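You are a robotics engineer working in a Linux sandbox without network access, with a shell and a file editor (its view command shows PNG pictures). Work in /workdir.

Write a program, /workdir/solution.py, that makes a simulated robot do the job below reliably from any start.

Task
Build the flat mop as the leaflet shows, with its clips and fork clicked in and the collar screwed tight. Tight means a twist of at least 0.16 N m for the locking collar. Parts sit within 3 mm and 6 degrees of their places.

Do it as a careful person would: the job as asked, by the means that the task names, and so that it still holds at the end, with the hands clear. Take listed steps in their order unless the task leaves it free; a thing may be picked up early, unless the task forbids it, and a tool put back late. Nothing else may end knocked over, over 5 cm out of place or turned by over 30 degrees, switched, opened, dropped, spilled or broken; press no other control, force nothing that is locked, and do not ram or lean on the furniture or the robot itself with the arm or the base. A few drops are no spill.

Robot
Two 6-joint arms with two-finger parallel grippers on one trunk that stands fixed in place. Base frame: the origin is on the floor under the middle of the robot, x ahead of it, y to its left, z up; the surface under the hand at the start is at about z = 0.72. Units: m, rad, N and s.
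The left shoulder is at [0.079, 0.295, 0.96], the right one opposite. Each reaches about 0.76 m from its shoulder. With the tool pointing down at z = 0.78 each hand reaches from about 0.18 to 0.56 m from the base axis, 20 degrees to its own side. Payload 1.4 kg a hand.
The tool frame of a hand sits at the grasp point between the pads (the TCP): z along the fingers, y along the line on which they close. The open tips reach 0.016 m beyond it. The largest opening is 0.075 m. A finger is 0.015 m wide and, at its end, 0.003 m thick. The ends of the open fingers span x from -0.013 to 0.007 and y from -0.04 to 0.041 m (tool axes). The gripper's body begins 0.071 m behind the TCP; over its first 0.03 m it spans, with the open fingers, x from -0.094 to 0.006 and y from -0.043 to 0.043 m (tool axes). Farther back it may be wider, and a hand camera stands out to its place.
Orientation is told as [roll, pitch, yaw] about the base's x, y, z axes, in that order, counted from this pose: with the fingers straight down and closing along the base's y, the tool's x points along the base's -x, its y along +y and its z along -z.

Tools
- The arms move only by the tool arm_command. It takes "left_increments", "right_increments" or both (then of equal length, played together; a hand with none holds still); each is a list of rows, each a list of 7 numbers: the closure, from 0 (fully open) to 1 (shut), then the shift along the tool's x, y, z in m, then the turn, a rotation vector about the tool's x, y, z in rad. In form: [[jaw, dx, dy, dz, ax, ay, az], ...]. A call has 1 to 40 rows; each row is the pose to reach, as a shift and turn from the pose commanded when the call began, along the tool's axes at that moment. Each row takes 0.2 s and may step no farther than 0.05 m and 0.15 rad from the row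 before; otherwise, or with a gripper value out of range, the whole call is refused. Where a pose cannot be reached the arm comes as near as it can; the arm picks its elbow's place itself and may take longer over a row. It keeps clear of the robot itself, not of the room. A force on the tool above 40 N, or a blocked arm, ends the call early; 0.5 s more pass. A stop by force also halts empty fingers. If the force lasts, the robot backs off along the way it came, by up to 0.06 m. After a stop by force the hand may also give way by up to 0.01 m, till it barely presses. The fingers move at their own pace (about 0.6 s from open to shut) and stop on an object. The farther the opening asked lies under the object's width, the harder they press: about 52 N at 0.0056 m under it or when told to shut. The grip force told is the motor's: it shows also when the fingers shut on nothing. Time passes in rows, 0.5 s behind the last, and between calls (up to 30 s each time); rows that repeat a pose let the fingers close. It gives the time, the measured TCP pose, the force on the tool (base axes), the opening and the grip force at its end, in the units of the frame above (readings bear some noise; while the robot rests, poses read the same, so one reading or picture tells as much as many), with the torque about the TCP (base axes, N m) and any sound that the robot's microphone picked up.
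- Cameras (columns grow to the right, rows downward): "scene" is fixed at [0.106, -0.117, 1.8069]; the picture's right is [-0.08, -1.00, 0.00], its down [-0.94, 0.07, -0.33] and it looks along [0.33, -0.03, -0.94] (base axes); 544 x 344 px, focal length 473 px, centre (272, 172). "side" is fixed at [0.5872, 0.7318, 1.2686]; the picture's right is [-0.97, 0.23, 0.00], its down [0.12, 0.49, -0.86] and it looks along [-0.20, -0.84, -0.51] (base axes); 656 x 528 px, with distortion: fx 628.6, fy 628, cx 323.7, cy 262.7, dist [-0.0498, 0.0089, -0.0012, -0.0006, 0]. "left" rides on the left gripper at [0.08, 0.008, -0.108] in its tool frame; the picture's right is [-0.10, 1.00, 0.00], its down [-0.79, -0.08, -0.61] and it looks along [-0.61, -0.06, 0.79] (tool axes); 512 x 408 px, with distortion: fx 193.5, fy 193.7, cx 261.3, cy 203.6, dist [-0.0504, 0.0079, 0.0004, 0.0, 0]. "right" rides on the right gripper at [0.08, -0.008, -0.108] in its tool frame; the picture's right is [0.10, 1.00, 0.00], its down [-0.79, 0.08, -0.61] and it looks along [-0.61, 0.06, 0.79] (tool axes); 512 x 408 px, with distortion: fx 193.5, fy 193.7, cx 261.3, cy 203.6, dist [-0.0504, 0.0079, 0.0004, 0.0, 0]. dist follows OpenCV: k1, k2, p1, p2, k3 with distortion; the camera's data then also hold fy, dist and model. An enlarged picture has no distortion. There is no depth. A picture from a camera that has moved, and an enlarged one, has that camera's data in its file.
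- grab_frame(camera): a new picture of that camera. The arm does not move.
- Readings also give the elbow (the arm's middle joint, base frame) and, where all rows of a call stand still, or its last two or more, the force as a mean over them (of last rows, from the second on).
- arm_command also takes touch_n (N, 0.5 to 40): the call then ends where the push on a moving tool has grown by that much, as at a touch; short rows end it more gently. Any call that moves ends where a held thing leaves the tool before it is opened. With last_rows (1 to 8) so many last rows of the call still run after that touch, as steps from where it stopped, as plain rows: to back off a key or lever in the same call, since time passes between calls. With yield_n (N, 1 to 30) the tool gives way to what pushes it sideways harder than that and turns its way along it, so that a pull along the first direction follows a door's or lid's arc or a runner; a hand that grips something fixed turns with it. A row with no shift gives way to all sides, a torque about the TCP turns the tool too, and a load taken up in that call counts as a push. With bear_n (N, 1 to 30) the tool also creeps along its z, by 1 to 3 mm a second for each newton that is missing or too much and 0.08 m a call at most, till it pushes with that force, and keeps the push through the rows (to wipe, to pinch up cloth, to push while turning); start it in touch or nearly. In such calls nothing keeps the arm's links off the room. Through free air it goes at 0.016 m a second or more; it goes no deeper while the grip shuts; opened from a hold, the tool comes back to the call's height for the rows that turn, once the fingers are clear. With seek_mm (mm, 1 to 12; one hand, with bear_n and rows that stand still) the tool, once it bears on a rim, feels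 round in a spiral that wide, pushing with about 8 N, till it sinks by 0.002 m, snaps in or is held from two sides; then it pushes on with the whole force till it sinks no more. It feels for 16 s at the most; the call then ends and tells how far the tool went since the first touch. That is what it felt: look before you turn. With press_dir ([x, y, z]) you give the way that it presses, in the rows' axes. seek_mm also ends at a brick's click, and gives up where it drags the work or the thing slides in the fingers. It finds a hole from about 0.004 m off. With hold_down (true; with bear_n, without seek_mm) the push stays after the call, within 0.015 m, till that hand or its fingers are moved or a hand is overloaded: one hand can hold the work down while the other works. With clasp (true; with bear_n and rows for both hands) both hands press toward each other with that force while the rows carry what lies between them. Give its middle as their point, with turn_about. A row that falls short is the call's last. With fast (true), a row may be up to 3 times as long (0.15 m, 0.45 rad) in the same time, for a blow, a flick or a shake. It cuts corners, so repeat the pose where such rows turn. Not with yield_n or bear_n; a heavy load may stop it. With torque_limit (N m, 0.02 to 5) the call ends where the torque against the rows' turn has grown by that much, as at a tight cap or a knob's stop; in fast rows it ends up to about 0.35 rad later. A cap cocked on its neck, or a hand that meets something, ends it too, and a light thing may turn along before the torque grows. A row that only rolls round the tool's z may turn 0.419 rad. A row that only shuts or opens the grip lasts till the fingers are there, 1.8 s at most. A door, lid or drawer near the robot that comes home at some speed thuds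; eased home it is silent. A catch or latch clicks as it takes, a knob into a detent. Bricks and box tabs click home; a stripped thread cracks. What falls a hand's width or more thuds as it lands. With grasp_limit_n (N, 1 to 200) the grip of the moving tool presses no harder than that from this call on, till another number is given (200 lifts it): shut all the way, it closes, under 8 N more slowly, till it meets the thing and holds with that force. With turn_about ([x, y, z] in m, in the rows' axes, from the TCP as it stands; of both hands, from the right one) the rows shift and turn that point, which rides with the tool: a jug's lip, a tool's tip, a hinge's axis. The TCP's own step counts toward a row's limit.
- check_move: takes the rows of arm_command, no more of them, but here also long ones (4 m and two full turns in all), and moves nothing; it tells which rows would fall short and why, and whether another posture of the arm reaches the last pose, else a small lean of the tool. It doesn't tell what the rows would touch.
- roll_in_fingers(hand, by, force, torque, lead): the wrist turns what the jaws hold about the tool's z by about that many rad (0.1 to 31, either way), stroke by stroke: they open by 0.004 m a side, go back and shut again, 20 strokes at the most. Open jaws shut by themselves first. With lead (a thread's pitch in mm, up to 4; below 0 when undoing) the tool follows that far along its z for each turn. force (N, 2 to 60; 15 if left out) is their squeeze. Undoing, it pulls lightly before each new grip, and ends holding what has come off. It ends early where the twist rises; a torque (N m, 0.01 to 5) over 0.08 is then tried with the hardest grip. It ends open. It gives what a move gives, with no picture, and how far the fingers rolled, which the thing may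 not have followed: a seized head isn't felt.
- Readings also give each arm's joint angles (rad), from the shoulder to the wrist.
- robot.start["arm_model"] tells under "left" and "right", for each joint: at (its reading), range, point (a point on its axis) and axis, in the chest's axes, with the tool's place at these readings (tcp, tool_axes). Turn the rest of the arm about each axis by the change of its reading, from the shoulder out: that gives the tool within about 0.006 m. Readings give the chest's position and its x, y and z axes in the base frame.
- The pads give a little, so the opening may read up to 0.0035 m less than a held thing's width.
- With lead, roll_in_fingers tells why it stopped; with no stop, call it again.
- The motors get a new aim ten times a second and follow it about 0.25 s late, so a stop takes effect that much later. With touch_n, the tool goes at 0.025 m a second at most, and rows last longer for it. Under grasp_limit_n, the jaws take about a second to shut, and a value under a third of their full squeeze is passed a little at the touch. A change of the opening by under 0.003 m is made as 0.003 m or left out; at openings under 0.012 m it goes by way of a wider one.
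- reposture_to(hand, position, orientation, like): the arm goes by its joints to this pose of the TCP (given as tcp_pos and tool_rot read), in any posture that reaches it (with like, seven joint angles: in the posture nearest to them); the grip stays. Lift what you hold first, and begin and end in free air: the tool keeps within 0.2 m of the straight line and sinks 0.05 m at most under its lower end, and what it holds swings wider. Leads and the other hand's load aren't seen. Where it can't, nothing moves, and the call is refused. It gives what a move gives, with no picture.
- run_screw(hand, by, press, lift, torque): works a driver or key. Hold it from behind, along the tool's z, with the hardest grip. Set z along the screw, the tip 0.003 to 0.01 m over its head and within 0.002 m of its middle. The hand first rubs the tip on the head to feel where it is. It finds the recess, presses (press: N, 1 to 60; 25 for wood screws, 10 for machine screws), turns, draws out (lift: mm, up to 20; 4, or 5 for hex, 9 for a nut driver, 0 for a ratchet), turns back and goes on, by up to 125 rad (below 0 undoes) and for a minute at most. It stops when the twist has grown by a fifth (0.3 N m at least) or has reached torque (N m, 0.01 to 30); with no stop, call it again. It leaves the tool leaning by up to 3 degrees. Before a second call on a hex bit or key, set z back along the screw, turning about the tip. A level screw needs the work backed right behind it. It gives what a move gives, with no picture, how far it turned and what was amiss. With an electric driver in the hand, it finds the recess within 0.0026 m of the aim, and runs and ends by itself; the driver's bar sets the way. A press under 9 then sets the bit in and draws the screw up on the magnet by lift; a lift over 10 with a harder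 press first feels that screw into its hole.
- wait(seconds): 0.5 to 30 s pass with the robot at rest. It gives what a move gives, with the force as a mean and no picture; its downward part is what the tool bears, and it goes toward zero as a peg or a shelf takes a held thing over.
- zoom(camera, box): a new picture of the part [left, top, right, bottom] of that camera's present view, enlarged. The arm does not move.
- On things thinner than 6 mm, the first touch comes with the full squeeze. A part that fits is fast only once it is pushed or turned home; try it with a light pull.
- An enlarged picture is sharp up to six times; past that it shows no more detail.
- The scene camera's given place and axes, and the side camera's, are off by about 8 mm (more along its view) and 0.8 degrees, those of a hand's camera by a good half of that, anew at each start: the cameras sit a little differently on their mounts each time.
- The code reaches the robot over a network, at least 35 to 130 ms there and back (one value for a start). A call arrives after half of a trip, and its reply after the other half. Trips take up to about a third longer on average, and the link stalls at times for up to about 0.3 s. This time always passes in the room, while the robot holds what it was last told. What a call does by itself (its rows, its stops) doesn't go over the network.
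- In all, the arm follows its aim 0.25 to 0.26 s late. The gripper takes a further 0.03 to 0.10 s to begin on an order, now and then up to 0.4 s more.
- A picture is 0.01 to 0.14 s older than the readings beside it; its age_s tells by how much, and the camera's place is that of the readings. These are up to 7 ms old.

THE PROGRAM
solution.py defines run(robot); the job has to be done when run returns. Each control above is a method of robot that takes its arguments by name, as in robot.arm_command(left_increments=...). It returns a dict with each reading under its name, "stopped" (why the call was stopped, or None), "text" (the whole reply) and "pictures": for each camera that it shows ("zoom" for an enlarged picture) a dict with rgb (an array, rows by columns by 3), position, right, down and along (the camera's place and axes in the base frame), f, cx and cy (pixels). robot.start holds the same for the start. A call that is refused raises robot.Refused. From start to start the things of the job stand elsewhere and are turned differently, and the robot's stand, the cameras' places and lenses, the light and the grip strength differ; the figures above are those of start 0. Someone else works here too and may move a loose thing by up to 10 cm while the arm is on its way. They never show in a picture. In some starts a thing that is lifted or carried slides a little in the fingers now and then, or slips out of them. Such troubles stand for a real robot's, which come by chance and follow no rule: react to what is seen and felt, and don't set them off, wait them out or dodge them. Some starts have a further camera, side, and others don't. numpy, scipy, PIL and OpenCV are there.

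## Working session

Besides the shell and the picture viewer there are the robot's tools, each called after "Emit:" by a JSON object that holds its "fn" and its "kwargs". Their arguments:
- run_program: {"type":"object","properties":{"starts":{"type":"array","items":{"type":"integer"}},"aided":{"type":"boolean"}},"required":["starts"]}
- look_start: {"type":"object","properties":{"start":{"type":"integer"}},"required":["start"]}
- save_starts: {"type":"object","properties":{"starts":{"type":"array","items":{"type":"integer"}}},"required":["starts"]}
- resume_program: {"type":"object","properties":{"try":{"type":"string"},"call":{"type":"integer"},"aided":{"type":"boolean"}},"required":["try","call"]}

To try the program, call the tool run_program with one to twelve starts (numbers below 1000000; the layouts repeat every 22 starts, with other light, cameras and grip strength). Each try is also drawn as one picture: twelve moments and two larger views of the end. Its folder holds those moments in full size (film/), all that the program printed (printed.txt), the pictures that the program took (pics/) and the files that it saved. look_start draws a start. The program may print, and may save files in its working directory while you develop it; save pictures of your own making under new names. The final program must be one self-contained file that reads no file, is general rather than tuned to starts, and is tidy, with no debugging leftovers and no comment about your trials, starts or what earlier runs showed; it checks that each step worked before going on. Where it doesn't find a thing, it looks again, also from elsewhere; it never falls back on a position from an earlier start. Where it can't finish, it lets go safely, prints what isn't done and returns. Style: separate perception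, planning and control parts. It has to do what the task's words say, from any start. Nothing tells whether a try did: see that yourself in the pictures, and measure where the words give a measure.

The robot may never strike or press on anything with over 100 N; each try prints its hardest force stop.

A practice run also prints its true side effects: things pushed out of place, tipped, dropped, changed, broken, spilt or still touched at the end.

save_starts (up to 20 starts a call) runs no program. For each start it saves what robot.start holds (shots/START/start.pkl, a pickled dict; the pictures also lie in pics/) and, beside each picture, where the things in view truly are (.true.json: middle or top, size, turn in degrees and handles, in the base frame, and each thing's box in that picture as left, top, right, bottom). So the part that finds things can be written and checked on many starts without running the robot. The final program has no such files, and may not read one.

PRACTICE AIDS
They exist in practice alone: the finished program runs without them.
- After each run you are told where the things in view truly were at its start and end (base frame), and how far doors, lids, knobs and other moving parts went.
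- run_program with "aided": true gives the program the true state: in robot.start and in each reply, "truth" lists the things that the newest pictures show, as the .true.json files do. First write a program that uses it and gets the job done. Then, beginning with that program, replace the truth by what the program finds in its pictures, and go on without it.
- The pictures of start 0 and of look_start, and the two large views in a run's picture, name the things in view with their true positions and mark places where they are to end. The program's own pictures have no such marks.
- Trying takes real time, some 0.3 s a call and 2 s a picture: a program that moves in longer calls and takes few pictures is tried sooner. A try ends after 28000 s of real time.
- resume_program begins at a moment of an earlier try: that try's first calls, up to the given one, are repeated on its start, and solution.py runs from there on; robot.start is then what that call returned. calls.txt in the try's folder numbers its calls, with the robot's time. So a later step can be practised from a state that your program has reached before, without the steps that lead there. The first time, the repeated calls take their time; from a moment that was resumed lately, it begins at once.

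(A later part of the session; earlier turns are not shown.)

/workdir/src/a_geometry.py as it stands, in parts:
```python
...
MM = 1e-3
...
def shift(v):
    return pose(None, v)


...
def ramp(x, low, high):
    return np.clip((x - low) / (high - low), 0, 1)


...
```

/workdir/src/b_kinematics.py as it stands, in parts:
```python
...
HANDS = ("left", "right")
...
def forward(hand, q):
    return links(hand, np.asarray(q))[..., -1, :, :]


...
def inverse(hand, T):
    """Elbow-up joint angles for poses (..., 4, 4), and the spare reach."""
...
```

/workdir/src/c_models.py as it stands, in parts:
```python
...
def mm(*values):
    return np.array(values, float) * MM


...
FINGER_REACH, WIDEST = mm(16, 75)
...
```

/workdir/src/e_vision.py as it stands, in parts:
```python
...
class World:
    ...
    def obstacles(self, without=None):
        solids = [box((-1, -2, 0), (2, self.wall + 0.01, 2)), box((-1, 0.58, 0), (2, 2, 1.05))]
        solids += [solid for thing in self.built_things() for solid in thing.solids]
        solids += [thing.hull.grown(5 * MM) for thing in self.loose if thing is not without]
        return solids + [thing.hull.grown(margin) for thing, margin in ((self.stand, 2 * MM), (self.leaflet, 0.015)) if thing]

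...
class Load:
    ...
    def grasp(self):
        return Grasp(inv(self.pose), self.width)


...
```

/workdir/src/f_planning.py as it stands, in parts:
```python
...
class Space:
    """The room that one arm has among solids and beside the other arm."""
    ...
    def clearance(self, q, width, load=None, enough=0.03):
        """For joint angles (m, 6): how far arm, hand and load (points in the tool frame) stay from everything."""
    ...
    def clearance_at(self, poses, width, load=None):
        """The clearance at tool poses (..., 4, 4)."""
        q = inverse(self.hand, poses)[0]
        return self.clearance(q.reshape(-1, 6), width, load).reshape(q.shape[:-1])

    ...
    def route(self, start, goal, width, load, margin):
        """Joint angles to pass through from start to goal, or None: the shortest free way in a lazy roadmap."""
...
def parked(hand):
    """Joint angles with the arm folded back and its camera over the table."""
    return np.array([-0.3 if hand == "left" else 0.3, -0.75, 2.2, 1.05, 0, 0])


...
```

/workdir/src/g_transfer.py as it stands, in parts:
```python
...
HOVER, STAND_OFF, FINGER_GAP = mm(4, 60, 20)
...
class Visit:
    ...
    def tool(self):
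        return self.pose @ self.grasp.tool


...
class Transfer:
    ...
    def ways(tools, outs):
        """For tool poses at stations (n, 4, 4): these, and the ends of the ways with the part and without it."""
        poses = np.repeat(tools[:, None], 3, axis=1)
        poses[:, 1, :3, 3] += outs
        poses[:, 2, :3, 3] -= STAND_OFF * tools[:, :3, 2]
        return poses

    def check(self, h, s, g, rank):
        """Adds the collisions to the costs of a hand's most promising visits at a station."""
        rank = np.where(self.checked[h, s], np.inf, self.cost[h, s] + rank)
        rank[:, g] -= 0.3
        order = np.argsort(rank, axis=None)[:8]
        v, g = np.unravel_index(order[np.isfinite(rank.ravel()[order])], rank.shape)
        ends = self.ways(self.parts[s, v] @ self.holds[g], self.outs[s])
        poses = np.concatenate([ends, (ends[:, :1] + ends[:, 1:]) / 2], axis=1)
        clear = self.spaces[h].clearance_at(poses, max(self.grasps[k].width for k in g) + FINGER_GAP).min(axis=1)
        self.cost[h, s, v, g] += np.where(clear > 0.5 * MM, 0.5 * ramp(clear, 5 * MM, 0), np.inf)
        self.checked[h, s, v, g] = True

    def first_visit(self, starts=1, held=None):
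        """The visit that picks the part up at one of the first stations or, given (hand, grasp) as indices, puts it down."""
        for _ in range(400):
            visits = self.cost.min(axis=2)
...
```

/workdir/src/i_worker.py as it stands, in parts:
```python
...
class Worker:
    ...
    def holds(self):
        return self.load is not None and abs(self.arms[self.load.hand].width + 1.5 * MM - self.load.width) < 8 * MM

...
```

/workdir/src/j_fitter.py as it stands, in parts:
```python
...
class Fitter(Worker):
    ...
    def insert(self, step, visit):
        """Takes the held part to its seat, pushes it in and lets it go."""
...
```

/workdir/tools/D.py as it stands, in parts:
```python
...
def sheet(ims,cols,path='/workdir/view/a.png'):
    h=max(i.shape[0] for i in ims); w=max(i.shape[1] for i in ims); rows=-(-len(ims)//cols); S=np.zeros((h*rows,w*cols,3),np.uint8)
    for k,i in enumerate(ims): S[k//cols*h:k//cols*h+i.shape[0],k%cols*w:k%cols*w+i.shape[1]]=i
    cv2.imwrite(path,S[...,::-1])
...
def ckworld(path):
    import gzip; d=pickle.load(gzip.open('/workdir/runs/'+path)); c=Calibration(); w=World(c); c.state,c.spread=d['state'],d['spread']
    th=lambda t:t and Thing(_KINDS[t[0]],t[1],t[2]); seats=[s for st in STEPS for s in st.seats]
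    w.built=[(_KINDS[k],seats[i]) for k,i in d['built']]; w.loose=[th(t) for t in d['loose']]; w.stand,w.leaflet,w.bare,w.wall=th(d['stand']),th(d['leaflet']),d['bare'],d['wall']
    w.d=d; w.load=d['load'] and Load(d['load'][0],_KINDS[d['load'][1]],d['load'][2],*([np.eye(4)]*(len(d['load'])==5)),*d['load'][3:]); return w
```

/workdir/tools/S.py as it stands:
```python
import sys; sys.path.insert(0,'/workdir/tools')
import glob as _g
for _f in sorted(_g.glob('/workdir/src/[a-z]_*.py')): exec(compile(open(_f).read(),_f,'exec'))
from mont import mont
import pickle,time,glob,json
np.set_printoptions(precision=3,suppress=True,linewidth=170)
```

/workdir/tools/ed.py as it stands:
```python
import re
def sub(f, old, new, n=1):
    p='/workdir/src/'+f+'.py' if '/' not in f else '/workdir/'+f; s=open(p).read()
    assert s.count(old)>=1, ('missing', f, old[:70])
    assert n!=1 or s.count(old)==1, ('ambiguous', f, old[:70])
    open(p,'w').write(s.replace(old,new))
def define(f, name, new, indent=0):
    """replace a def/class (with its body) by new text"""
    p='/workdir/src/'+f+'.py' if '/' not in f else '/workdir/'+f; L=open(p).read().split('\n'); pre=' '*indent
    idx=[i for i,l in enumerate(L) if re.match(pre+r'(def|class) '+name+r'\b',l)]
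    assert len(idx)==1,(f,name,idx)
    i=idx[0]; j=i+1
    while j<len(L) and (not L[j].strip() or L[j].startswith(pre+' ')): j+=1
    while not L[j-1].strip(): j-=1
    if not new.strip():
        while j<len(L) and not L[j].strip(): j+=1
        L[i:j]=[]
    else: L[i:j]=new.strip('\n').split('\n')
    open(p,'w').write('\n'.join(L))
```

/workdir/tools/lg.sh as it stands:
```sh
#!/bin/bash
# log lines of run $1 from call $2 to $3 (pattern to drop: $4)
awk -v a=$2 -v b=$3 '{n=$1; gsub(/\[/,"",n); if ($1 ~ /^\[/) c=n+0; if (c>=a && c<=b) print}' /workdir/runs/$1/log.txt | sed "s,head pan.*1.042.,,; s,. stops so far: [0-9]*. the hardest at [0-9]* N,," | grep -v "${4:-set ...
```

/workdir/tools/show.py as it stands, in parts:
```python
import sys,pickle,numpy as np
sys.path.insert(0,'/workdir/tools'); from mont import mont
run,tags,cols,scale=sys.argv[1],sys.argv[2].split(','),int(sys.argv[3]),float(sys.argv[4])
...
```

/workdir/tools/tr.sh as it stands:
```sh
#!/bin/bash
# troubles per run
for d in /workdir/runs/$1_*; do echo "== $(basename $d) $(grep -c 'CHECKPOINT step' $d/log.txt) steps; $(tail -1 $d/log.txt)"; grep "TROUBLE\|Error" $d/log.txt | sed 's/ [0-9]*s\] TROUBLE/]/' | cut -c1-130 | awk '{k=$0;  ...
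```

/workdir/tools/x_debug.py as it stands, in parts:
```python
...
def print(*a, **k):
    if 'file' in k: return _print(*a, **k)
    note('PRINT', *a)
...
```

Emit:
{"fn": "run_program", "kwargs": {"starts": [2,6], "aided": true}}

```text
start 2: the program ran to its end; ended at 984 s after 630 calls; force stops 0; side effects: none; picture: runs/026_start2/film.png
truly, at the start (base frame, m): mop plate middle [0.344, -0.077, 0.729], turned 164.0 degrees; handle socket middle [0.305, -0.205, 0.759], turned -100.0 degrees; pivot pin middle [0.41, 0.112, 0.728], turned -94.0 degrees; handle tube middle [0.563, -0.331, 0.834], turned -55.0 degrees; cloth clip middle [0.443, 0.187, 0.73], turned 107.0 degrees; cloth clip middle [0.54, -0.062, 0.73], turned -99.0 degrees; cloth clip middle [0.506, 0.059, 0.73], turned -36.0 degrees; cloth clip middle [0.643, 0.147, 0.73], turned -79.0 degrees; swivel fork middle [0.727, 0.165, 0.736], turned 65.0 degrees; locking collar middle [0.342, -0.33, 0.733], turned -22.0 degrees; brown card box lid flap middle [0.533, 0.325, 0.721], turned to 0.0 degrees (shut 90.0, open 0.0); brown card box right lid wing middle [0.432, 0.421, 0.721], turned to 0.0 degrees (shut 90.0, open 0.0); brown card box lid middle [0.533, 0.424, 0.721], turned to 0.0 degrees (shut 90.0, open 0.0); brown card box right back ear middle [0.422, 0.528, 0.721], turned to 0.0 degrees (shut 90.0, open 0.0); brown card box left lid wing middle [0.634, 0.421, 0.721], turned to 0.0 degrees (shut 90.0, open 0.0)
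truly, at the end (base frame, m): mop plate middle [0.344, -0.076, 0.729], turned 163.0 degrees; handle socket middle [0.325, -0.14, 0.744], turned -18.0 degrees; pivot pin middle [0.332, -0.072, 0.762], turned 164.0 degrees; handle tube middle [0.531, -0.193, 0.739], turned -118.0 degrees; cloth clip middle [0.441, -0.081, 0.739], turned 152.0 degrees; cloth clip middle [0.428, -0.125, 0.739], turned 37.0 degrees; cloth clip middle [0.246, -0.071, 0.739], turned 143.0 degrees; cloth clip middle [0.259, -0.027, 0.739], turned -109.0 degrees; swivel fork middle [0.344, -0.076, 0.751], turned -16.0 degrees; locking collar middle [0.342, -0.33, 0.733], turned -22.0 degrees; brown card box right lid wing middle [0.432, 0.421, 0.721], turned to 0.0 degrees (shut 90.0, open 0.0); brown card box lid flap middle [0.533, 0.325, 0.721], turned to 0.0 degrees (shut 90.0, open 0.0); handle stand middle [0.563, -0.331, 0.745], turned -55.0 degrees
truly, parts that move: brown card box lid flap turns from 90 (shut) to 0 (open) degrees: 0 at the start, 0 to 0 on the way, 0 at the end; brown card box right lid wing turns from 90 (shut) to 0 (open) degrees: 0 at the start, 0 to 0 on the way, 0 at the end; brown card box lid turns from 90 (shut) to 0 (open) degrees: 0 at the start, 0 to 0 on the way, 0 at the end; brown card box right back ear turns from 90 (shut) to 0 (open) degrees: 0 at the start, 0 to 0 on the way, 0 at the end; brown card box left lid wing turns from 90 (shut) to 0 (open) degrees: 0 at the start, 0 to 0 on the way, 0 at the end; brown card box left back ear turns from 90 (shut) to 0 (open) degrees: 0 at the start, 0 to 0 on the way, 0 at the end; brown card box back wall turns from 90 (shut) to 0 (open) degrees: -0 at the start, -0 to -0 on the way, -0 at the end

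start 6: the program ran to its end; ended at 512 s after 322 calls; force stops 0; side effects: none; picture: runs/026_start6/film.png
truly, at the start (base frame, m): mop plate middle [0.381, -0.115, 0.729], turned 94.0 degrees; handle socket middle [0.628, -0.184, 0.759], turned 112.0 degrees; pivot pin middle [0.631, -0.264, 0.728], turned 134.0 degrees; handle tube middle [0.573, -0.366, 0.834], turned -100.0 degrees; cloth clip middle [0.566, 0.207, 0.73], turned 59.0 degrees; cloth clip middle [0.406, 0.22, 0.73], turned -93.0 degrees; cloth clip middle [0.542, 0.095, 0.73], turned 176.0 degrees; cloth clip middle [0.479, -0.163, 0.73], turned -109.0 degrees; swivel fork middle [0.373, 0.114, 0.736], turned 57.0 degrees; locking collar middle [0.404, -0.406, 0.733], turned 50.0 degrees; handle stand middle [0.573, -0.366, 0.745], turned -100.0 degrees; brown card box lid flap middle [0.533, 0.275, 0.721], turned to 0.0 degrees (shut 90.0, open 0.0); brown card box right lid wing middle [0.432, 0.371, 0.721], turned to 0.0 degrees (shut 90.0, open 0.0); brown card box lid middle [0.533, 0.374, 0.721], turned to 0.0 degrees (shut 90.0, open 0.0)
truly, at the end (base frame, m): mop plate middle [0.381, -0.115, 0.729], turned 94.0 degrees; handle socket middle [0.628, -0.184, 0.759], turned 112.0 degrees; pivot pin middle [0.631, -0.264, 0.728], turned 134.0 degrees; handle tube middle [0.573, -0.366, 0.834], turned -100.0 degrees; cloth clip middle [0.398, -0.019, 0.739], turned -1.0 degrees; cloth clip middle [0.41, -0.208, 0.739], turned 119.0 degrees; cloth clip middle [0.352, -0.021, 0.739], turned 158.0 degrees; cloth clip middle [0.364, -0.211, 0.739], turned 157.0 degrees; swivel fork middle [0.381, -0.115, 0.751], turned 94.0 degrees; locking collar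 middle [0.404, -0.406, 0.733], turned 50.0 degrees; handle stand middle [0.573, -0.366, 0.745], turned -100.0 degrees; brown card box lid flap middle [0.533, 0.275, 0.721], turned to 0.0 degrees (shut 90.0, open 0.0)
truly, parts that move: brown card box lid flap turns from 90 (shut) to 0 (open) degrees: 0 at the start, 0 to 0 on the way, 0 at the end; brown card box right lid wing turns from 90 (shut) to 0 (open) degrees: 0 at the start, 0 to 0 on the way, 0 at the end; brown card box lid turns from 90 (shut) to 0 (open) degrees: 0 at the start, 0 to 0 on the way, 0 at the end; brown card box right back ear turns from 90 (shut) to 0 (open) degrees: 0 at the start, 0 to 0 on the way, 0 at the end; brown card box left lid wing turns from 90 (shut) to 0 (open) degrees: 0 at the start, 0 to 0 on the way, 0 at the end; brown card box back wall turns from 90 (shut) to 0 (open) degrees: -0 at the start, -0 to -0 on the way, -0 at the end; brown card box left back ear turns from 90 (shut) to 0 (open) degrees: 0 at the start, 0 to 0 on the way, 0 at the end
```

```bash
cd /workdir; tools/tr.sh 026 12; grep -h "wall" runs/026*/log.txt | awk '{print $NF}' | uniq -c
```

```text
== 026_start2 17 steps; [630 96s] END
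[467] the tube is not in its seat
[485] the tube is not where it was + + + + + + + +
== 026_start6 7 steps; [322 58s] END
[251] the fork is not where it was
[322] the left arm finds no free way + + + + + + + + +
     10 -0.684
     11 -0.741
```

```bash
cd /workdir && tools/lg.sh 026_start2 335 470 "settle\|cmd .*| $\|CHECKPOINT\|PRINT\|slid?\|search" 150 | head -90
```

```text
[336] load 0.96 0.95 n131 [-0.26 0.1 -0.34 -0.19 0.14 0.22] err [7. 1.6 1.9] true [0.346, 0.265, 0.762] yaw 151.0 tilt 90
[336] plan l49 cost 2.495 at [0.36 -0.07 0.76] spare 144
[340] load 0.96 0.80 n131 [-0.85 0.13 -0.06 -0.06 0.41 0.11] err [7.7 -0.2 0.3] true [0.346, -0.076, 0.772] yaw -16.0 tilt 1
[341] plate 0.81 0.94 n259 err [9. 0.8 0.1] true [0.343, -0.076, 0.729] yaw 164.0 tilt 0 yaw 162.9
[341] line 0 [1.9 -0.61 8.3] [-0.14 0.33 -0.64]
[344] load 0.97 0.85 n131 [-1.07 0.07 0.11 -0.11 0.64 0.28] err [8.5 -1.3 -0.] true [0.344, -0.074, 0.764] yaw -17.0 tilt 1
[345] plate 0.81 0.91 n236 err [8.8 0.3 -0.] true [0.343, -0.076, 0.729] yaw 164.0 tilt 0 yaw 163.3
[345] line 1 [0.46 0.57 0.13] [-0.26 -0.08 0.6]
[348] load 1.00 0.84 n131 [-1.06 0.07 0.11 -0.08 0.64 0.24] err [8.2 -1.4 -0.1] true [0.344, -0.074, 0.764] yaw -16.0 tilt 1
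[349] plate 0.83 0.93 n226 err [9. 0.3 -0.] true [0.343, -0.076, 0.729] yaw 164.0 tilt 0 yaw 163.1
[349] line 2 [0.09 0.3 0.04] [-0.01 0.23 0.04]
[350] IN fork entered 7.463 of 12.000 [0.8 -1.3 -3.]
[350] LACK 1.537 [0.8 -1.3 -3.]
[351] PRESS 9 [353.47 -71.23 756.71] [-0.7 0.2 -8.4] []
[352] PRESS 14 [353.47 -70.1 755.32] [0.4 -0.3 -14.3] []
[353] cmd left 6 {} F [-0.9 1.2 18.4] T [-0.03 -0.31 0.05] w 42.7 | heard: snap
[353] PRESS 18 [352.36 -68.86 753.54] [0.9 -1.2 -18.4] ['snap']
[357] plate 0.84 0.89 n216 err [10.8 1.5 0.5] true [0.343, -0.076, 0.729] yaw 164.0 tilt 0 yaw 163.3
[358] SEATED fork [0.04 0.97 0.23 0.13 0.08 0.55] 0.792 err [10.8 1.6 0.4] true [0.343, -0.076, 0.751] yaw -16.0 tilt 0
[358] plan r1,r0 cost 0.001 at [0.32 -0.2 0.78] spare 204
[363] thing 0.96 0.84 n165 socket err [8.8 -0.5 -1.9] true [0.305, -0.205, 0.759] yaw -100.0 tilt 0 yaw 79.0
[366] pick miss [0.1 -0.68 0.66]
[369] load 0.92 0.96 n140 [-0.43 -0.09 -1.41 0.09 0.1 -0.12] err [9.3 -1.3 -0.8] true [0.301, -0.206, 0.784] yaw -100.0 tilt 1
[369] plan r0 cost 0.000 at [0.35 -0.07 0.8] spare 123
[372] load 0.91 0.61 n140 [-0.41 -0.15 -1.36 0.09 0.19 -0.2] err [9.6 -0.4 -0.7] true [0.344, -0.072, 0.825] yaw -15.0 tilt 1
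[373] plate 0.81 0.96 n311 err [9.2 0.3 0.2] true [0.343, -0.076, 0.729] yaw 164.0 tilt 0 yaw 163.4
[373] line 0 [-0.26 -3.43 8.31] [0.04 0.51 -0.34]
[380] load 0.90 0.60 n140 [-0.41 -0.12 -1.38 0.05 0.2 -0.21] err [9.6 0.4 -0.3] true [0.343, -0.075, 0.817] yaw -15.0 tilt 0
[381] plate 0.80 0.95 n302 err [9.3 0.5 0.3] true [0.343, -0.076, 0.729] yaw 164.0 tilt 0 yaw 163.4
[381] line 1 [0.5 -0.66 0.63] [-0.02 -0.14 -0.15]
[387] load 0.91 0.60 n140 [-0.41 -0.11 -1.39 0.04 0.19 -0.19] err [9. 0.3 -1.1] true [0.344, -0.075, 0.817] yaw -16.0 tilt 0
[388] plate 0.82 0.95 n300 err [9.4 0.5 0.] true [0.343, -0.076, 0.729] yaw 164.0 tilt 0 yaw 163.4
[388] line 2 [-0.01 -0.7 0.04] [-0.1 0.02 0.08]
[389] IN socket entered 11.411 of 12.000 [1. -0. -0.8]
[391] LACK 0.000 -0.676 [-0. 0.1 -4.9]
[395] plate 0.78 0.89 n236 err [8.5 1.4 0.3] true [0.343, -0.076, 0.729] yaw 164.0 tilt 0 yaw 163.5
[396] SEATED socket [-0.05 -0.83 -0.43 -0.58 -0.05 0.34] 0.693 err [8.6 1.3 -0.4] true [0.343, -0.076, 0.783] yaw -16.0 tilt 0
[396] plan l0,l0 cost 0.560 at [0.42 0.09 0.74] spare 142
[401] thing 0.98 0.92 n116 pin err [8.7 -0.6 0.7] true [0.41, 0.112, 0.728] yaw -94.0 tilt 0 yaw 85.8
[403] pick miss [-1.79 0.34 -2.14]
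[406] load 0.98 0.83 n90 [-0.84 0.03 -0.11 0.01 -0.17 -0.1] err [9.2 1.8 0.3] true [0.405, 0.113, 0.751] yaw -94.0 tilt 1
[406] plan l0 cost 0.317 at [0.32 -0.06 0.77] spare 51
[409] load 0.95 0.81 n90 [-1.08 -0.03 0.25 0.06 -0.37 -0.12] err [10.3 1.3 -0.] true [0.277, -0.059, 0.762] yaw 164.0 tilt 1
[410] plate 0.69 0.89 n200 err [10.1 1.4 -1.] true [0.343, -0.076, 0.729] yaw 164.0 tilt 0 yaw 163.4
[410] line 0 [-7.52 -2.29 1.44] [1.07 0.56 -0.26]
[413] load 0.88 0.73 n90 [-0.94 0.04 -0. 0.03 -0.2 -0.03] err [9.4 2. 0.2] true [0.286, -0.059, 0.761] yaw 163.0 tilt 1
[414] plate 0.64 0.85 n201 err [10. 1.8 -1.1] true [0.343, -0.076, 0.729] yaw 164.0 tilt 0 yaw 163.6
[414] line 1 [0.09 0.12 -0.02] [-0.11 -0.17 0.39]
[415] IN pin entered 1.117 of 12.000 [3.2 -2.3 -0.5]
[417] hop [1.4 0.]
[420] IN pin entered 0.818 of 12.000 [5.1 -2. -0.2]
[422] hop [-1.4 0.]
[425] IN pin entered 11.385 of 12.000 [1.1 -1.7 0.2]
[426] LACK 0.878 [2.9 -2.1 -0.6]
[427] LACK -0.449 [-0. 1.3 0.1] []
[431] plate 0.61 0.79 n167 err [9. 1.8 0.4] true [0.344, -0.076, 0.729] yaw 163.0 tilt 0 yaw 163.5
[432] SEATED pin [-1.14 -0.31 -0.83 0.48 -0.86 0.46] 0.769 err [10.9 1.2 0.2] true [0.332, -0.073, 0.762] yaw 164.0 tilt 6
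[432] plan r-24,r-22 cost 0.598 at [0.58 -0.32 0.84] spare 46
[437] thing 0.82 0.92 n76 tube err [10.6 0.1 1.8] true [0.563, -0.331, 0.834] yaw -55.0 tilt 0 yaw 35.9
[441] pick miss [-0.05 -1.17 0.69]
[444] load 0.94 0.92 n53 [-0.24 0.04 0.74 0.34 -0.25 0.11] err [10.3 -0.5 1.6] true [0.561, -0.331, 0.881] yaw -55.0 tilt 1
[444] plan r-22 cost 0.317 at [0.35 -0.07 0.89] spare 160
[447] load 0.96 0.57 n53 [-0.28 -0.04 0.54 0.16 -0.15 0.07] err [8.7 0.1 0.3] true [0.342, -0.073, 0.938] yaw -17.0 tilt 0
[448] plate 0.58 0.81 n199 err [8.7 1.2 0.4] true [0.344, -0.076, 0.729] yaw 163.0 tilt 0 yaw 163.2
[448] line 0 [2.53 0.03 6.69] [-0.47 0.44 -0.]
[451] load 0.95 0.59 n53 [-0.27 -0.03 0.44 0.08 -0.18 0.03] err [8.3 -0.1 -0.8] true [0.346, -0.073, 0.933] yaw -17.0 tilt 1
[452] plate 0.59 0.84 n189 err [8.5 1.1 -0.] true [0.344, -0.076, 0.729] yaw 163.0 tilt 0 yaw 163.2
[452] line 1 [0.03 0.06 0.96] [-0.23 -0.15 0.]
[453] IN tube entered 12.796 of 12.000 [-0.4 -0.6 -0.3]
[454] LACK -1.122 [0.5 0.1 -0.1]
[455] LACK -8.731 [-1.7 -5.2 -1.7] []
[458] cmd right 10 {} F [0.2 -0.4 -0.9] T [0.02 -0.01 0.04] w 37.5 | heard: thud
[459] plate 0.61 0.94 n178 err [7.2 2.2 0.5] true [0.344, -0.076, 0.729] yaw 163.0 tilt 0 yaw 163.7
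[460] SEATED tube [0.15 0.56 -0.4 0.18 -0.1 0.] 0.284 err [-179.5 119.5 148.8] true [0.531, -0.193, 0.739] yaw -118.0 tilt 96
[463] plate 0.60 0.73 n188 err [8.2 0. 0.5] true [0.344, -0.076, 0.729] yaw 163.0 tilt 0 yaw 163.4
[464] SEATED tube [-0.13 0.21 -0.01 -0.38 -0.17 -0.01] 0.012 err [-177.7 117.4 148.8] true [0.531, -0.193, 0.739] yaw -118.0 tilt 96
[466] plate 0.71 0.88 n219 err [8.1 0.8 -0.2] true [0.344, -0.076, 0.729] yaw 163.0 tilt 0 yaw 163.4
[467] SEATED tube [-0.35 0.01 -0.01 0.23 0.01 0.] 0.013 err [-178.1 117.8 148.1] true [0.531, -0.193, 0.739] yaw -118.0 tilt 96
[467] TROUBLE the tube is not in its seat
```

```bash
cd /workdir && tools/lg.sh 026_start6 232 322 "settle\|cmd .*| $\|PRINT\|search" 150 | head -70
```

```text
[232] plate 0.73 0.98 n260 err [-5.2 0.7 0.4] true [0.381, -0.115, 0.729] yaw 93.0 tilt 0 yaw 93.9
[233] SEATED clip [-0.02 0.01 0.73 -0.18 0.58 -0.04] 0.480 err [-3.5 0.3 -1.] true [0.363, -0.211, 0.74] yaw 156.0 tilt 0
[238] plate 0.82 0.97 n199 err [-4.7 1.2 -0.3] true [0.381, -0.115, 0.729] yaw 93.0 tilt 0 yaw 93.6
[240] pushed [0.49 0.44 0.79] [1. 0.5 -7.2]
[241] PRESS 8 [359.1 -209.65 748.17] [-0.1 -1.7 -7.8] []
[242] cmd right 5 {} F [-2.2 0. 14.] T [-0.06 -0.08 0.01] w 0.0 | heard: snap
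[242] PRESS 16 [357.52 -209.58 746.58] [2.2 -0. -14.] ['snap']
[245] plate 0.83 0.96 n191 err [-5. 1.8 -0.2] true [0.381, -0.115, 0.729] yaw 93.0 tilt 0 yaw 93.7
[246] SEATED clip [0.16 0.14 0.32 0.56 -0.45 0.01] 0.697 err [-4.9 1.5 -0.5] true [0.364, -0.211, 0.739] yaw 157.0 tilt 0
[246] CHECKPOINT step 4
[246] plan l-1,l0,l45,l-45,r7,r7 cost 6.719 at [0.37 0.11 0.75] spare 122
[251] thing 0.05 0.00 n159 fork err [-76.2 37.4 1.] true [0.456, 0.071, 0.736] yaw 62.0 tilt 90 yaw -123.6
[251] TROUBLE the fork is not where it was
[251] CHECKPOINT trouble
[256] plate 0.68 0.84 n293 
[257] plate 0.73 0.99 n254 err [-4.9 2.3 0.3] true [0.381, -0.115, 0.729] yaw 93.0 tilt 0 yaw 93.7
[258] plate 0.80 0.95 n256 err [-5.5 3.1 0.5] true [0.381, -0.115, 0.729] yaw 93.0 tilt 0 yaw 93.5
[265] found tube 0.650 [0.57 -0.36 0.83] err [-3.9 1. 0.6] true [0.573, -0.366, 0.834] yaw -100.0 tilt 0
[265] found collar 0.707 [0.4 -0.4 0.73] err [-4.1 1. 0.8] true [0.404, -0.406, 0.733] yaw 50.0 tilt 0
[265] found pin 0.819 [0.63 -0.26 0.73] err [-4.2 0.8 0.2] true [0.631, -0.264, 0.728] yaw 134.0 tilt 0
[265] found fork 0.806 [0.45 0.07 0.74] err [-5.5 2.2 0.6] true [0.456, 0.071, 0.736] yaw 62.0 tilt 90
[265] found socket 0.713 [0.62 -0.18 0.76] err [-4.9 0.9 0.3] true [0.628, -0.184, 0.759] yaw 112.0 tilt 0
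[265] found stand 0.693 [0.57 -0.37 0.75] err [-4.7 0.3 0.6] true [0.573, -0.366, 0.745] yaw -100.0 tilt 0
[265] found leaflet 0.733 [0.83 -0.45 0.86] 
[265] wall -0.741
[265] CHECKPOINT step 4
[265] plan l3,l3,l52,l-37 cost 5.657 at [0.45 0.07 0.75] spare 52
[269] thing 0.96 0.79 n140 fork err [-4.8 1.3 -0.4] true [0.456, 0.071, 0.736] yaw 62.0 tilt 90 yaw 62.1
[273] pick miss [-1.35 0.17 -2.59]
[276] slid? 0.901 0.917 [1.49 0.09 -0.69] 0.702
[276] load 0.96 0.89 n107 [1.46 0.12 -0.72 -0.08 0.42 0.51] err [-4.1 2.5 0.5] true [0.451, 0.072, 0.758] yaw 61.0 tilt 91
[276] plan l3,l52,l-37 cost 5.664 at [0.5 0.15 0.74] spare 81
[279] slid? 0.754 0.755 [1.31 0.12 -0.14] 1.559
[279] load 0.96 0.65 n107 [1.35 0.16 -0.53 -0.09 0.54 0.48] err [-3.7 4.1 -0.2] true [0.502, 0.146, 0.758] yaw 179.0 tilt 90
[282] down [-0.22 -1.37 -0.22] [1.2 -1.2 -2.5]
[286] thing 0.95 0.69 n138 fork err [-4.9 2.3 0.5] true [0.505, 0.146, 0.736] yaw 180.0 tilt 90 yaw 179.9
[286] plan l53,l-37 cost 3.412 at [0.5 0.16 0.74] spare 103
[291] thing 0.90 0.31 n138 fork err [-5. 2.8 1.5] true [0.505, 0.146, 0.736] yaw 180.0 tilt 90 yaw 179.6
[293] pick miss [-2.66 -0.3 -0.55]
[296] slid? 0.426 0.353 [-7.06 0.42 12.76] -6.276
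[296] load 0.87 0.15 n104 [0.4 0.16 0.25 -0.06 -0.26 0.05] err [-3.8 2.7 1.9] true [0.501, 0.146, 0.758] yaw -180.0 tilt 90
[296] plan l-37 cost 1.613 at [0.37 -0.11 0.76] spare 100
[296] CHECKPOINT holding
[300] slid? 0.619 0.587 [1.44 0.16 -0.28] -3.242
[300] load 0.87 0.52 n96 [0.69 0.15 -0.51 -0.21 -0.06 0.1] err [-4.8 1.1 1.7] true [0.382, -0.11, 0.767] yaw 93.0 tilt 0
[301] plate 0.77 0.98 n230 err [-4.7 1.2 0.9] true [0.381, -0.115, 0.729] yaw 93.0 tilt 0 yaw 93.6
[301] line 0 [-4.91 1.06 3.97] [-0.16 -0.42 0.02]
[308] slid? 0.620 0.551 [-4.07 0.12 0.9] 10.255
[308] load 0.88 0.51 n97 [0.5 0.12 0.03 -0.22 -0.13 0.1] err [-4.7 1.2 0.8] true [0.381, -0.114, 0.763] yaw 93.0 tilt 0
[309] plate 0.78 0.98 n218 err [-4.7 1.4 0.4] true [0.381, -0.115, 0.729] yaw 93.0 tilt 0 yaw 93.6
[309] line 1 [-0.96 0.09 -0.49] [-0.45 0. -0.03]
[312] slid? 0.616 0.549 [-4.07 0.16 0.77] 10.459
[312] load 0.87 0.51 n97 [0.51 0.11 0.08 -0.24 -0.16 0.09] err [-4.9 0.8 0.4] true [0.381, -0.114, 0.763] yaw 93.0 tilt 0
[313] plate 0.78 0.98 n218 err [-4.8 1.5 0.2] true [0.381, -0.115, 0.729] yaw 93.0 tilt 0 yaw 93.6
[313] line 2 [-0.33 -0.07 -0.75] [-0.05 -0.16 0.15]
[314] IN fork entered 7.788 of 12.000 [1.3 -3.1 -1.8]
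[314] LACK 1.212 [1.3 -3.1 -1.8]
[315] PRESS 9 [376.68 -112.46 753.82] [-0.3 0.2 -8.4] []
[316] PRESS 14 [375.82 -111.9 751.36] [0.2 1.1 -13.6] []
[317] cmd left 6 {} F [-1.6 -1.1 17.6] T [-0.05 0.14 -0.14] w 42.6 | heard: snap
[317] PRESS 18 [374.53 -111.35 749.2] [1.6 1.1 -17.6] ['snap']
[321] plate 0.78 0.96 n239 err [-4.9 1.6 0.4] true [0.381, -0.115, 0.729] yaw 94.0 tilt 0 yaw 93.8
[322] SEATED fork [0.01 -0.58 0.27 -0.82 -0.03 0.06] 0.751 err [-4.9 1.6 0.3] true [0.381, -0.115, 0.751] yaw 94.0 tilt 0
[322] CHECKPOINT step 5
[322] plan r26,r26 cost 1.255 at [0.62 -0.18 0.78] spare 32
[322] TROUBLE the left arm finds no free way
[322] CHECKPOINT trouble
[322] found tube 0.650 [0.57 -0.36 0.83] err [-3.9 1. 0.6] true [0.573, -0.366, 0.834] yaw -100.0 tilt 0
[322] found collar 0.707 [0.4 -0.4 0.73] err [-4.1 1. 0.8] true [0.404, -0.406, 0.733] yaw 50.0 tilt 0
[322] found pin 0.819 [0.63 -0.26 0.73] err [-4.2 0.8 0.2] true [0.631, -0.264, 0.728] yaw 134.0 tilt 0
```

```bash
cd /workdir && ls runs/026_start2/fit_* | awk -F_ '$3>=395 && $3<=460' | tr '\n' ' '; tools/py - <<'E'
from D import *
fs=[f'/workdir/runs/026_start2/fit_{n}.jpg' for n in ('396_seated','410_plate','414_plate','431_plate','432_seated','452_plate')]
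sheet([cv2.imread(f)[...,::-1] for f in fs],3)
E
```

```text
runs/026_start2/fit_395_plate.jpg runs/026_start2/fit_396_seated.jpg runs/026_start2/fit_401_thing.jpg runs/026_start2/fit_406_load.jpg runs/026_start2/fit_409_load.jpg runs/026_start2/fit_410_plate.jpg runs/026_start2/fit_413_load.jpg runs/026_start2/fit_414_plate.jpg runs/026_start2/fit_431_plate.jpg runs/026_start2/fit_432_seated.jpg runs/026_start2/fit_437_thing.jpg runs/026_start2/fit_444_load.jpg runs/026_start2/fit_447_load.jpg runs/026_start2/fit_448_plate.jpg runs/026_start2/fit_451_load.jpg runs/026_start2/fit_452_plate.jpg runs/026_start2/fit_459_plate.jpg runs/026_start2/fit_460_seated.jpg 
```

View /workdir/view/a.png

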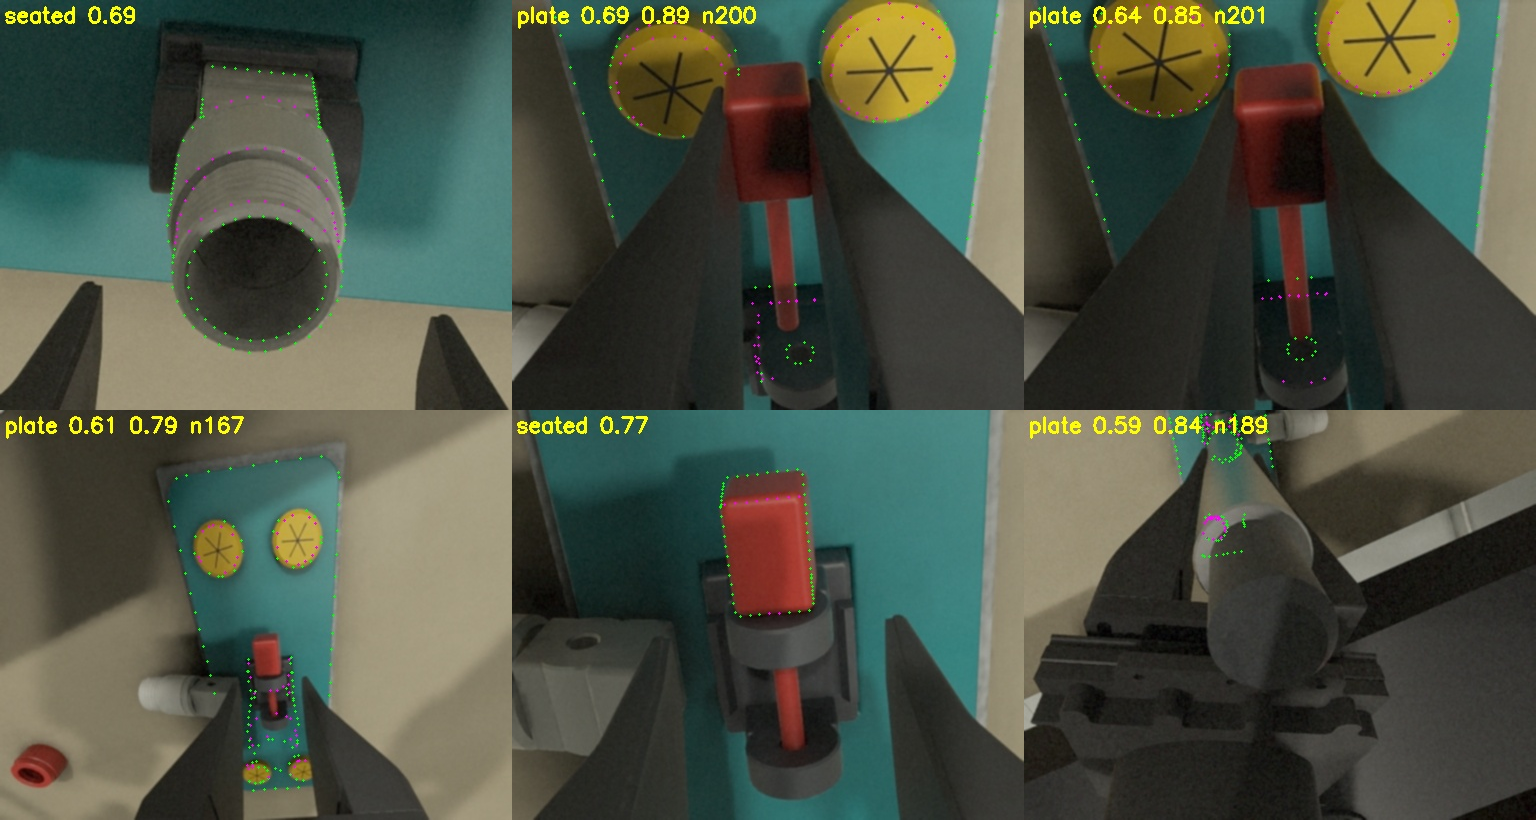

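```bash
cd /workdir && cat > /tmp/e5.py <<'E'
import sys; sys.path.insert(0,'/workdir/tools')
from ed import *
define('g_transfer','check','''
    def check(self, h, s, g, rank):
        """Adds the collisions to the costs of a hand's most promising visits at a station, among grasps like g."""
        width, space = self.grasps[g].width, self.spaces[h]
        unlike = np.array([grasp.width != width for grasp in self.grasps])
        rank = np.where(self.checked[h, s] | unlike, np.inf, self.cost[h, s] + rank)
        rank[:, g] -= 0.3
        order = np.argsort(rank, axis=None)[:8]
        v, g = np.unravel_index(order[np.isfinite(rank.ravel()[order])], rank.shape)
        there, shut, opened = self.ways(self.parts[s, v] @ self.holds[g], self.outs[s]).swapaxes(0, 1)
        clear = np.minimum(space.clearance_at(np.linspace(there, shut, 3), width),
                           space.clearance_at(np.linspace(there, opened, 3), width + FINGER_GAP)).min(axis=0)
        self.cost[h, s, v, g] += np.where(clear > 0.5 * MM, ramp(clear, 5 * MM, 0), np.inf)
        self.checked[h, s, v, g] = True
''',4)
E
python /tmp/e5.py; cat > /tmp/t.py <<'E'
from D import *
w=ckworld('026_start6/ck_322.pkl'); d=w.d
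for h in HANDS: print(h, inverse(h,d['aim'][h])[0], d['closure'][h])
h='left'; q=inverse(h,w.calibration.tool(h,d['aim'][h]))[0]; wd=(1-d['closure'][h])*WIDEST
sp=Space(h,w.calibration,w.obstacles(),inverse('right',d['aim']['right'])[0])
print(sp.clearance(np.array([q,parked(h)]),wd), forward(h,q))
for m in mm(22,13,7): print(sp.route(q,parked(h),wd,None,m))
T=forward(h,q)
for st in (0.01*Z,0.02*Z,0.04*Z,0.09*Z,-0.03*T[:3,2],-0.07*T[:3,2]): print(sp.clearance_at(shift(st)@T,wd),inverse(h,shift(st)@T))
E
tools/py /tmp/t.py; (tools/py tools/p1.py 0 1 2 3 4 5 6 7 8 9 > /tmp/a.txt 2>&1 & tools/py tools/p1.py 10 11 12 13 14 15 16 17 18 19 > /tmp/b.txt 2>&1; wait; cat /tmp/a.txt /tmp/b.txt | sed 's/cl:[^ ]* //g')
```

```text
left [-1.254  0.874  1.524  0.546 -0.567  1.877] 0.21333333333333326
right [ 0.262 -0.751  2.2    1.037 -0.034  0.001] 1.0
[0.004 0.03 ] [[ 0.796  0.064  0.602  0.331]
 [ 0.042 -0.998  0.052 -0.115]
 [ 0.604 -0.016 -0.797  0.805]
 [ 0.     0.     0.     1.   ]]
[[-1.261  0.893  1.514  0.568 -0.629  1.876]
 [-0.396  0.326  2.04   0.727 -0.257  1.425]
 [-0.3   -0.75   2.2    1.05   0.     0.   ]]
[[-1.261  0.893  1.514  0.568 -0.629  1.876]
 [-0.396  0.326  2.04   0.727 -0.257  1.425]
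 [-0.3   -0.75   2.2    1.05   0.     0.   ]]
[[-1.261  0.893  1.514  0.568 -0.629  1.876]
 [-0.396  0.326  2.04   0.727 -0.257  1.425]
 [-0.3   -0.75   2.2    1.05   0.     0.   ]]
0.00040411440624716494 (array([-1.261,  0.871,  1.509,  0.594, -0.629,  1.876]), np.float64(0.10046818951064213))
-0.0064860123817372314 (array([-1.261,  0.85 ,  1.503,  0.621, -0.629,  1.876]), np.float64(0.09953048944973919))
-0.018527053495330598 (array([-1.261,  0.811,  1.486,  0.678, -0.629,  1.876]), np.float64(0.09694529248043599))
-0.03317330073736046 (array([-1.261,  0.73 ,  1.415,  0.83 , -0.629,  1.876]), np.float64(0.08645965996440264))
-0.0027421373160559023 (array([-1.301,  0.836,  1.51 ,  0.657, -0.635,  1.827]), np.float64(0.10061211103583173))
-0.004797457801087921 (array([-1.355,  0.773,  1.483,  0.788, -0.642,  1.76 ]), np.float64(0.09648515625846266))
0 8s fo:l-37,l52 so:r37,r37 pi:l26,l26 tu:r-22,r-22 co:r0,r0,r-48,r-48
1 11s fo:l-14,l-14,l-37,l52 so:r0,r0 pi:r0,r0,l11,l11 tu:r-22,r-22 co:r0,r0,r-48,r-48
2 10s fo:l52!17,l52,l-37,l52 so:r0,r0 pi:l0,l0,r0,r0 tu:r-22,r-22 co:r-3,r-3,r-48,r-48
3 13s fo:l45,l-45,r0,r0 so:r37,r37 pi:r11,r11 tu:r-22,r-22 co:r41,r41,r-48,r-48
4 12s fo:r0,r0,l45,l-44,l0,l0 so:r0,r0 pi:r0!20,r0 tu:r-22,r-22 co:r-7,r-7,r-48,r-48
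5 11s fo:l0,l0,l-37,l52 so:r29,r29 pi:r26,r26,r7,r7 tu:r-22,r-22 co:r0,r0,r-48,r-48
6 9s fo:l0,l0,l45,l-45,r7,r7 so:r29,r29 pi:r29,r29 tu:r-22,r-22 co:r-7,r-7,r-48,r-48
7 12s fo:l-29,l60 so:r0,r0 pi:r0,r0,r11,r11 tu:r-22,r-22 co:r-7,r-7,r-48,r-48
8 13s fo:l48~11,l48,l-37,l52 so:r33,r33 pi:r33,r33,r0,r0 tu:r-22,r-22 co:r-3,r-3,r-48,r-48
9 12s fo:r48,r-41,r0,r0 so:r0,r0 pi:r11,r11 tu:r-22,r-22 co:r-15,r-15,r-48,r-48
10 7s fo:l0,l0,r52,r-37 so:r0,r0 pi:r41~22,r41 tu:r-22,r-22 co:r-3,r-3,r-48,r-48
11 6s fo:l37,l37,r52,r-37 so:r0,r0 pi:r26,r26 tu:r-22,r-22 co:r0,r0,r-48,r-48
12 14s fo:l-37,l52,l-3,l-3 so:r22,r22 pi:r18,r18,l-15,l-15 tu:r-26,r-26 co:r-18,r-18,r-48,r-48
13 21s fo:r0,r0,r-37,r52 so:r15,r15 pi:r29,r29,r0,r0 tu:r-22,r-22 co:r0,r0,r-48,r-48
14 11s fo:l52,l-37 so:r15,r15 pi:r26,r26 tu:r-22,r-22 co:r-7,r-7,r-48,r-48
15 17s fo:l45,l-45,r0,r0 so:r0,r0 pi:r0,r0 tu:r-22,r-22 co:r48,r48,r-48,r-48
16 16s fo:r45,r-44,r3,r3 so:r0,r0 pi:l41,l41,r0,r0 tu:r-22,r-22 co:r41,r41,r-48,r-48
17 13s fo:r45,r-44,r0,r0 so:r15,r15 pi:l48~22,l48 tu:r-45!20,r-45 co:r22,r22,r-48!17,r-48
18 13s fo:l11,l11,l48,l-41 so:l15,l15 pi:l26,l26 tu:r-22,r-22 co:l41,l41,r0,r0,r-48,r-48
19 10s fo:l52,l-37 so:r45,r45 pi:r15,r15,r0,r0 tu:r-22,r-22 co:r0,r0,r-48,r-48
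```

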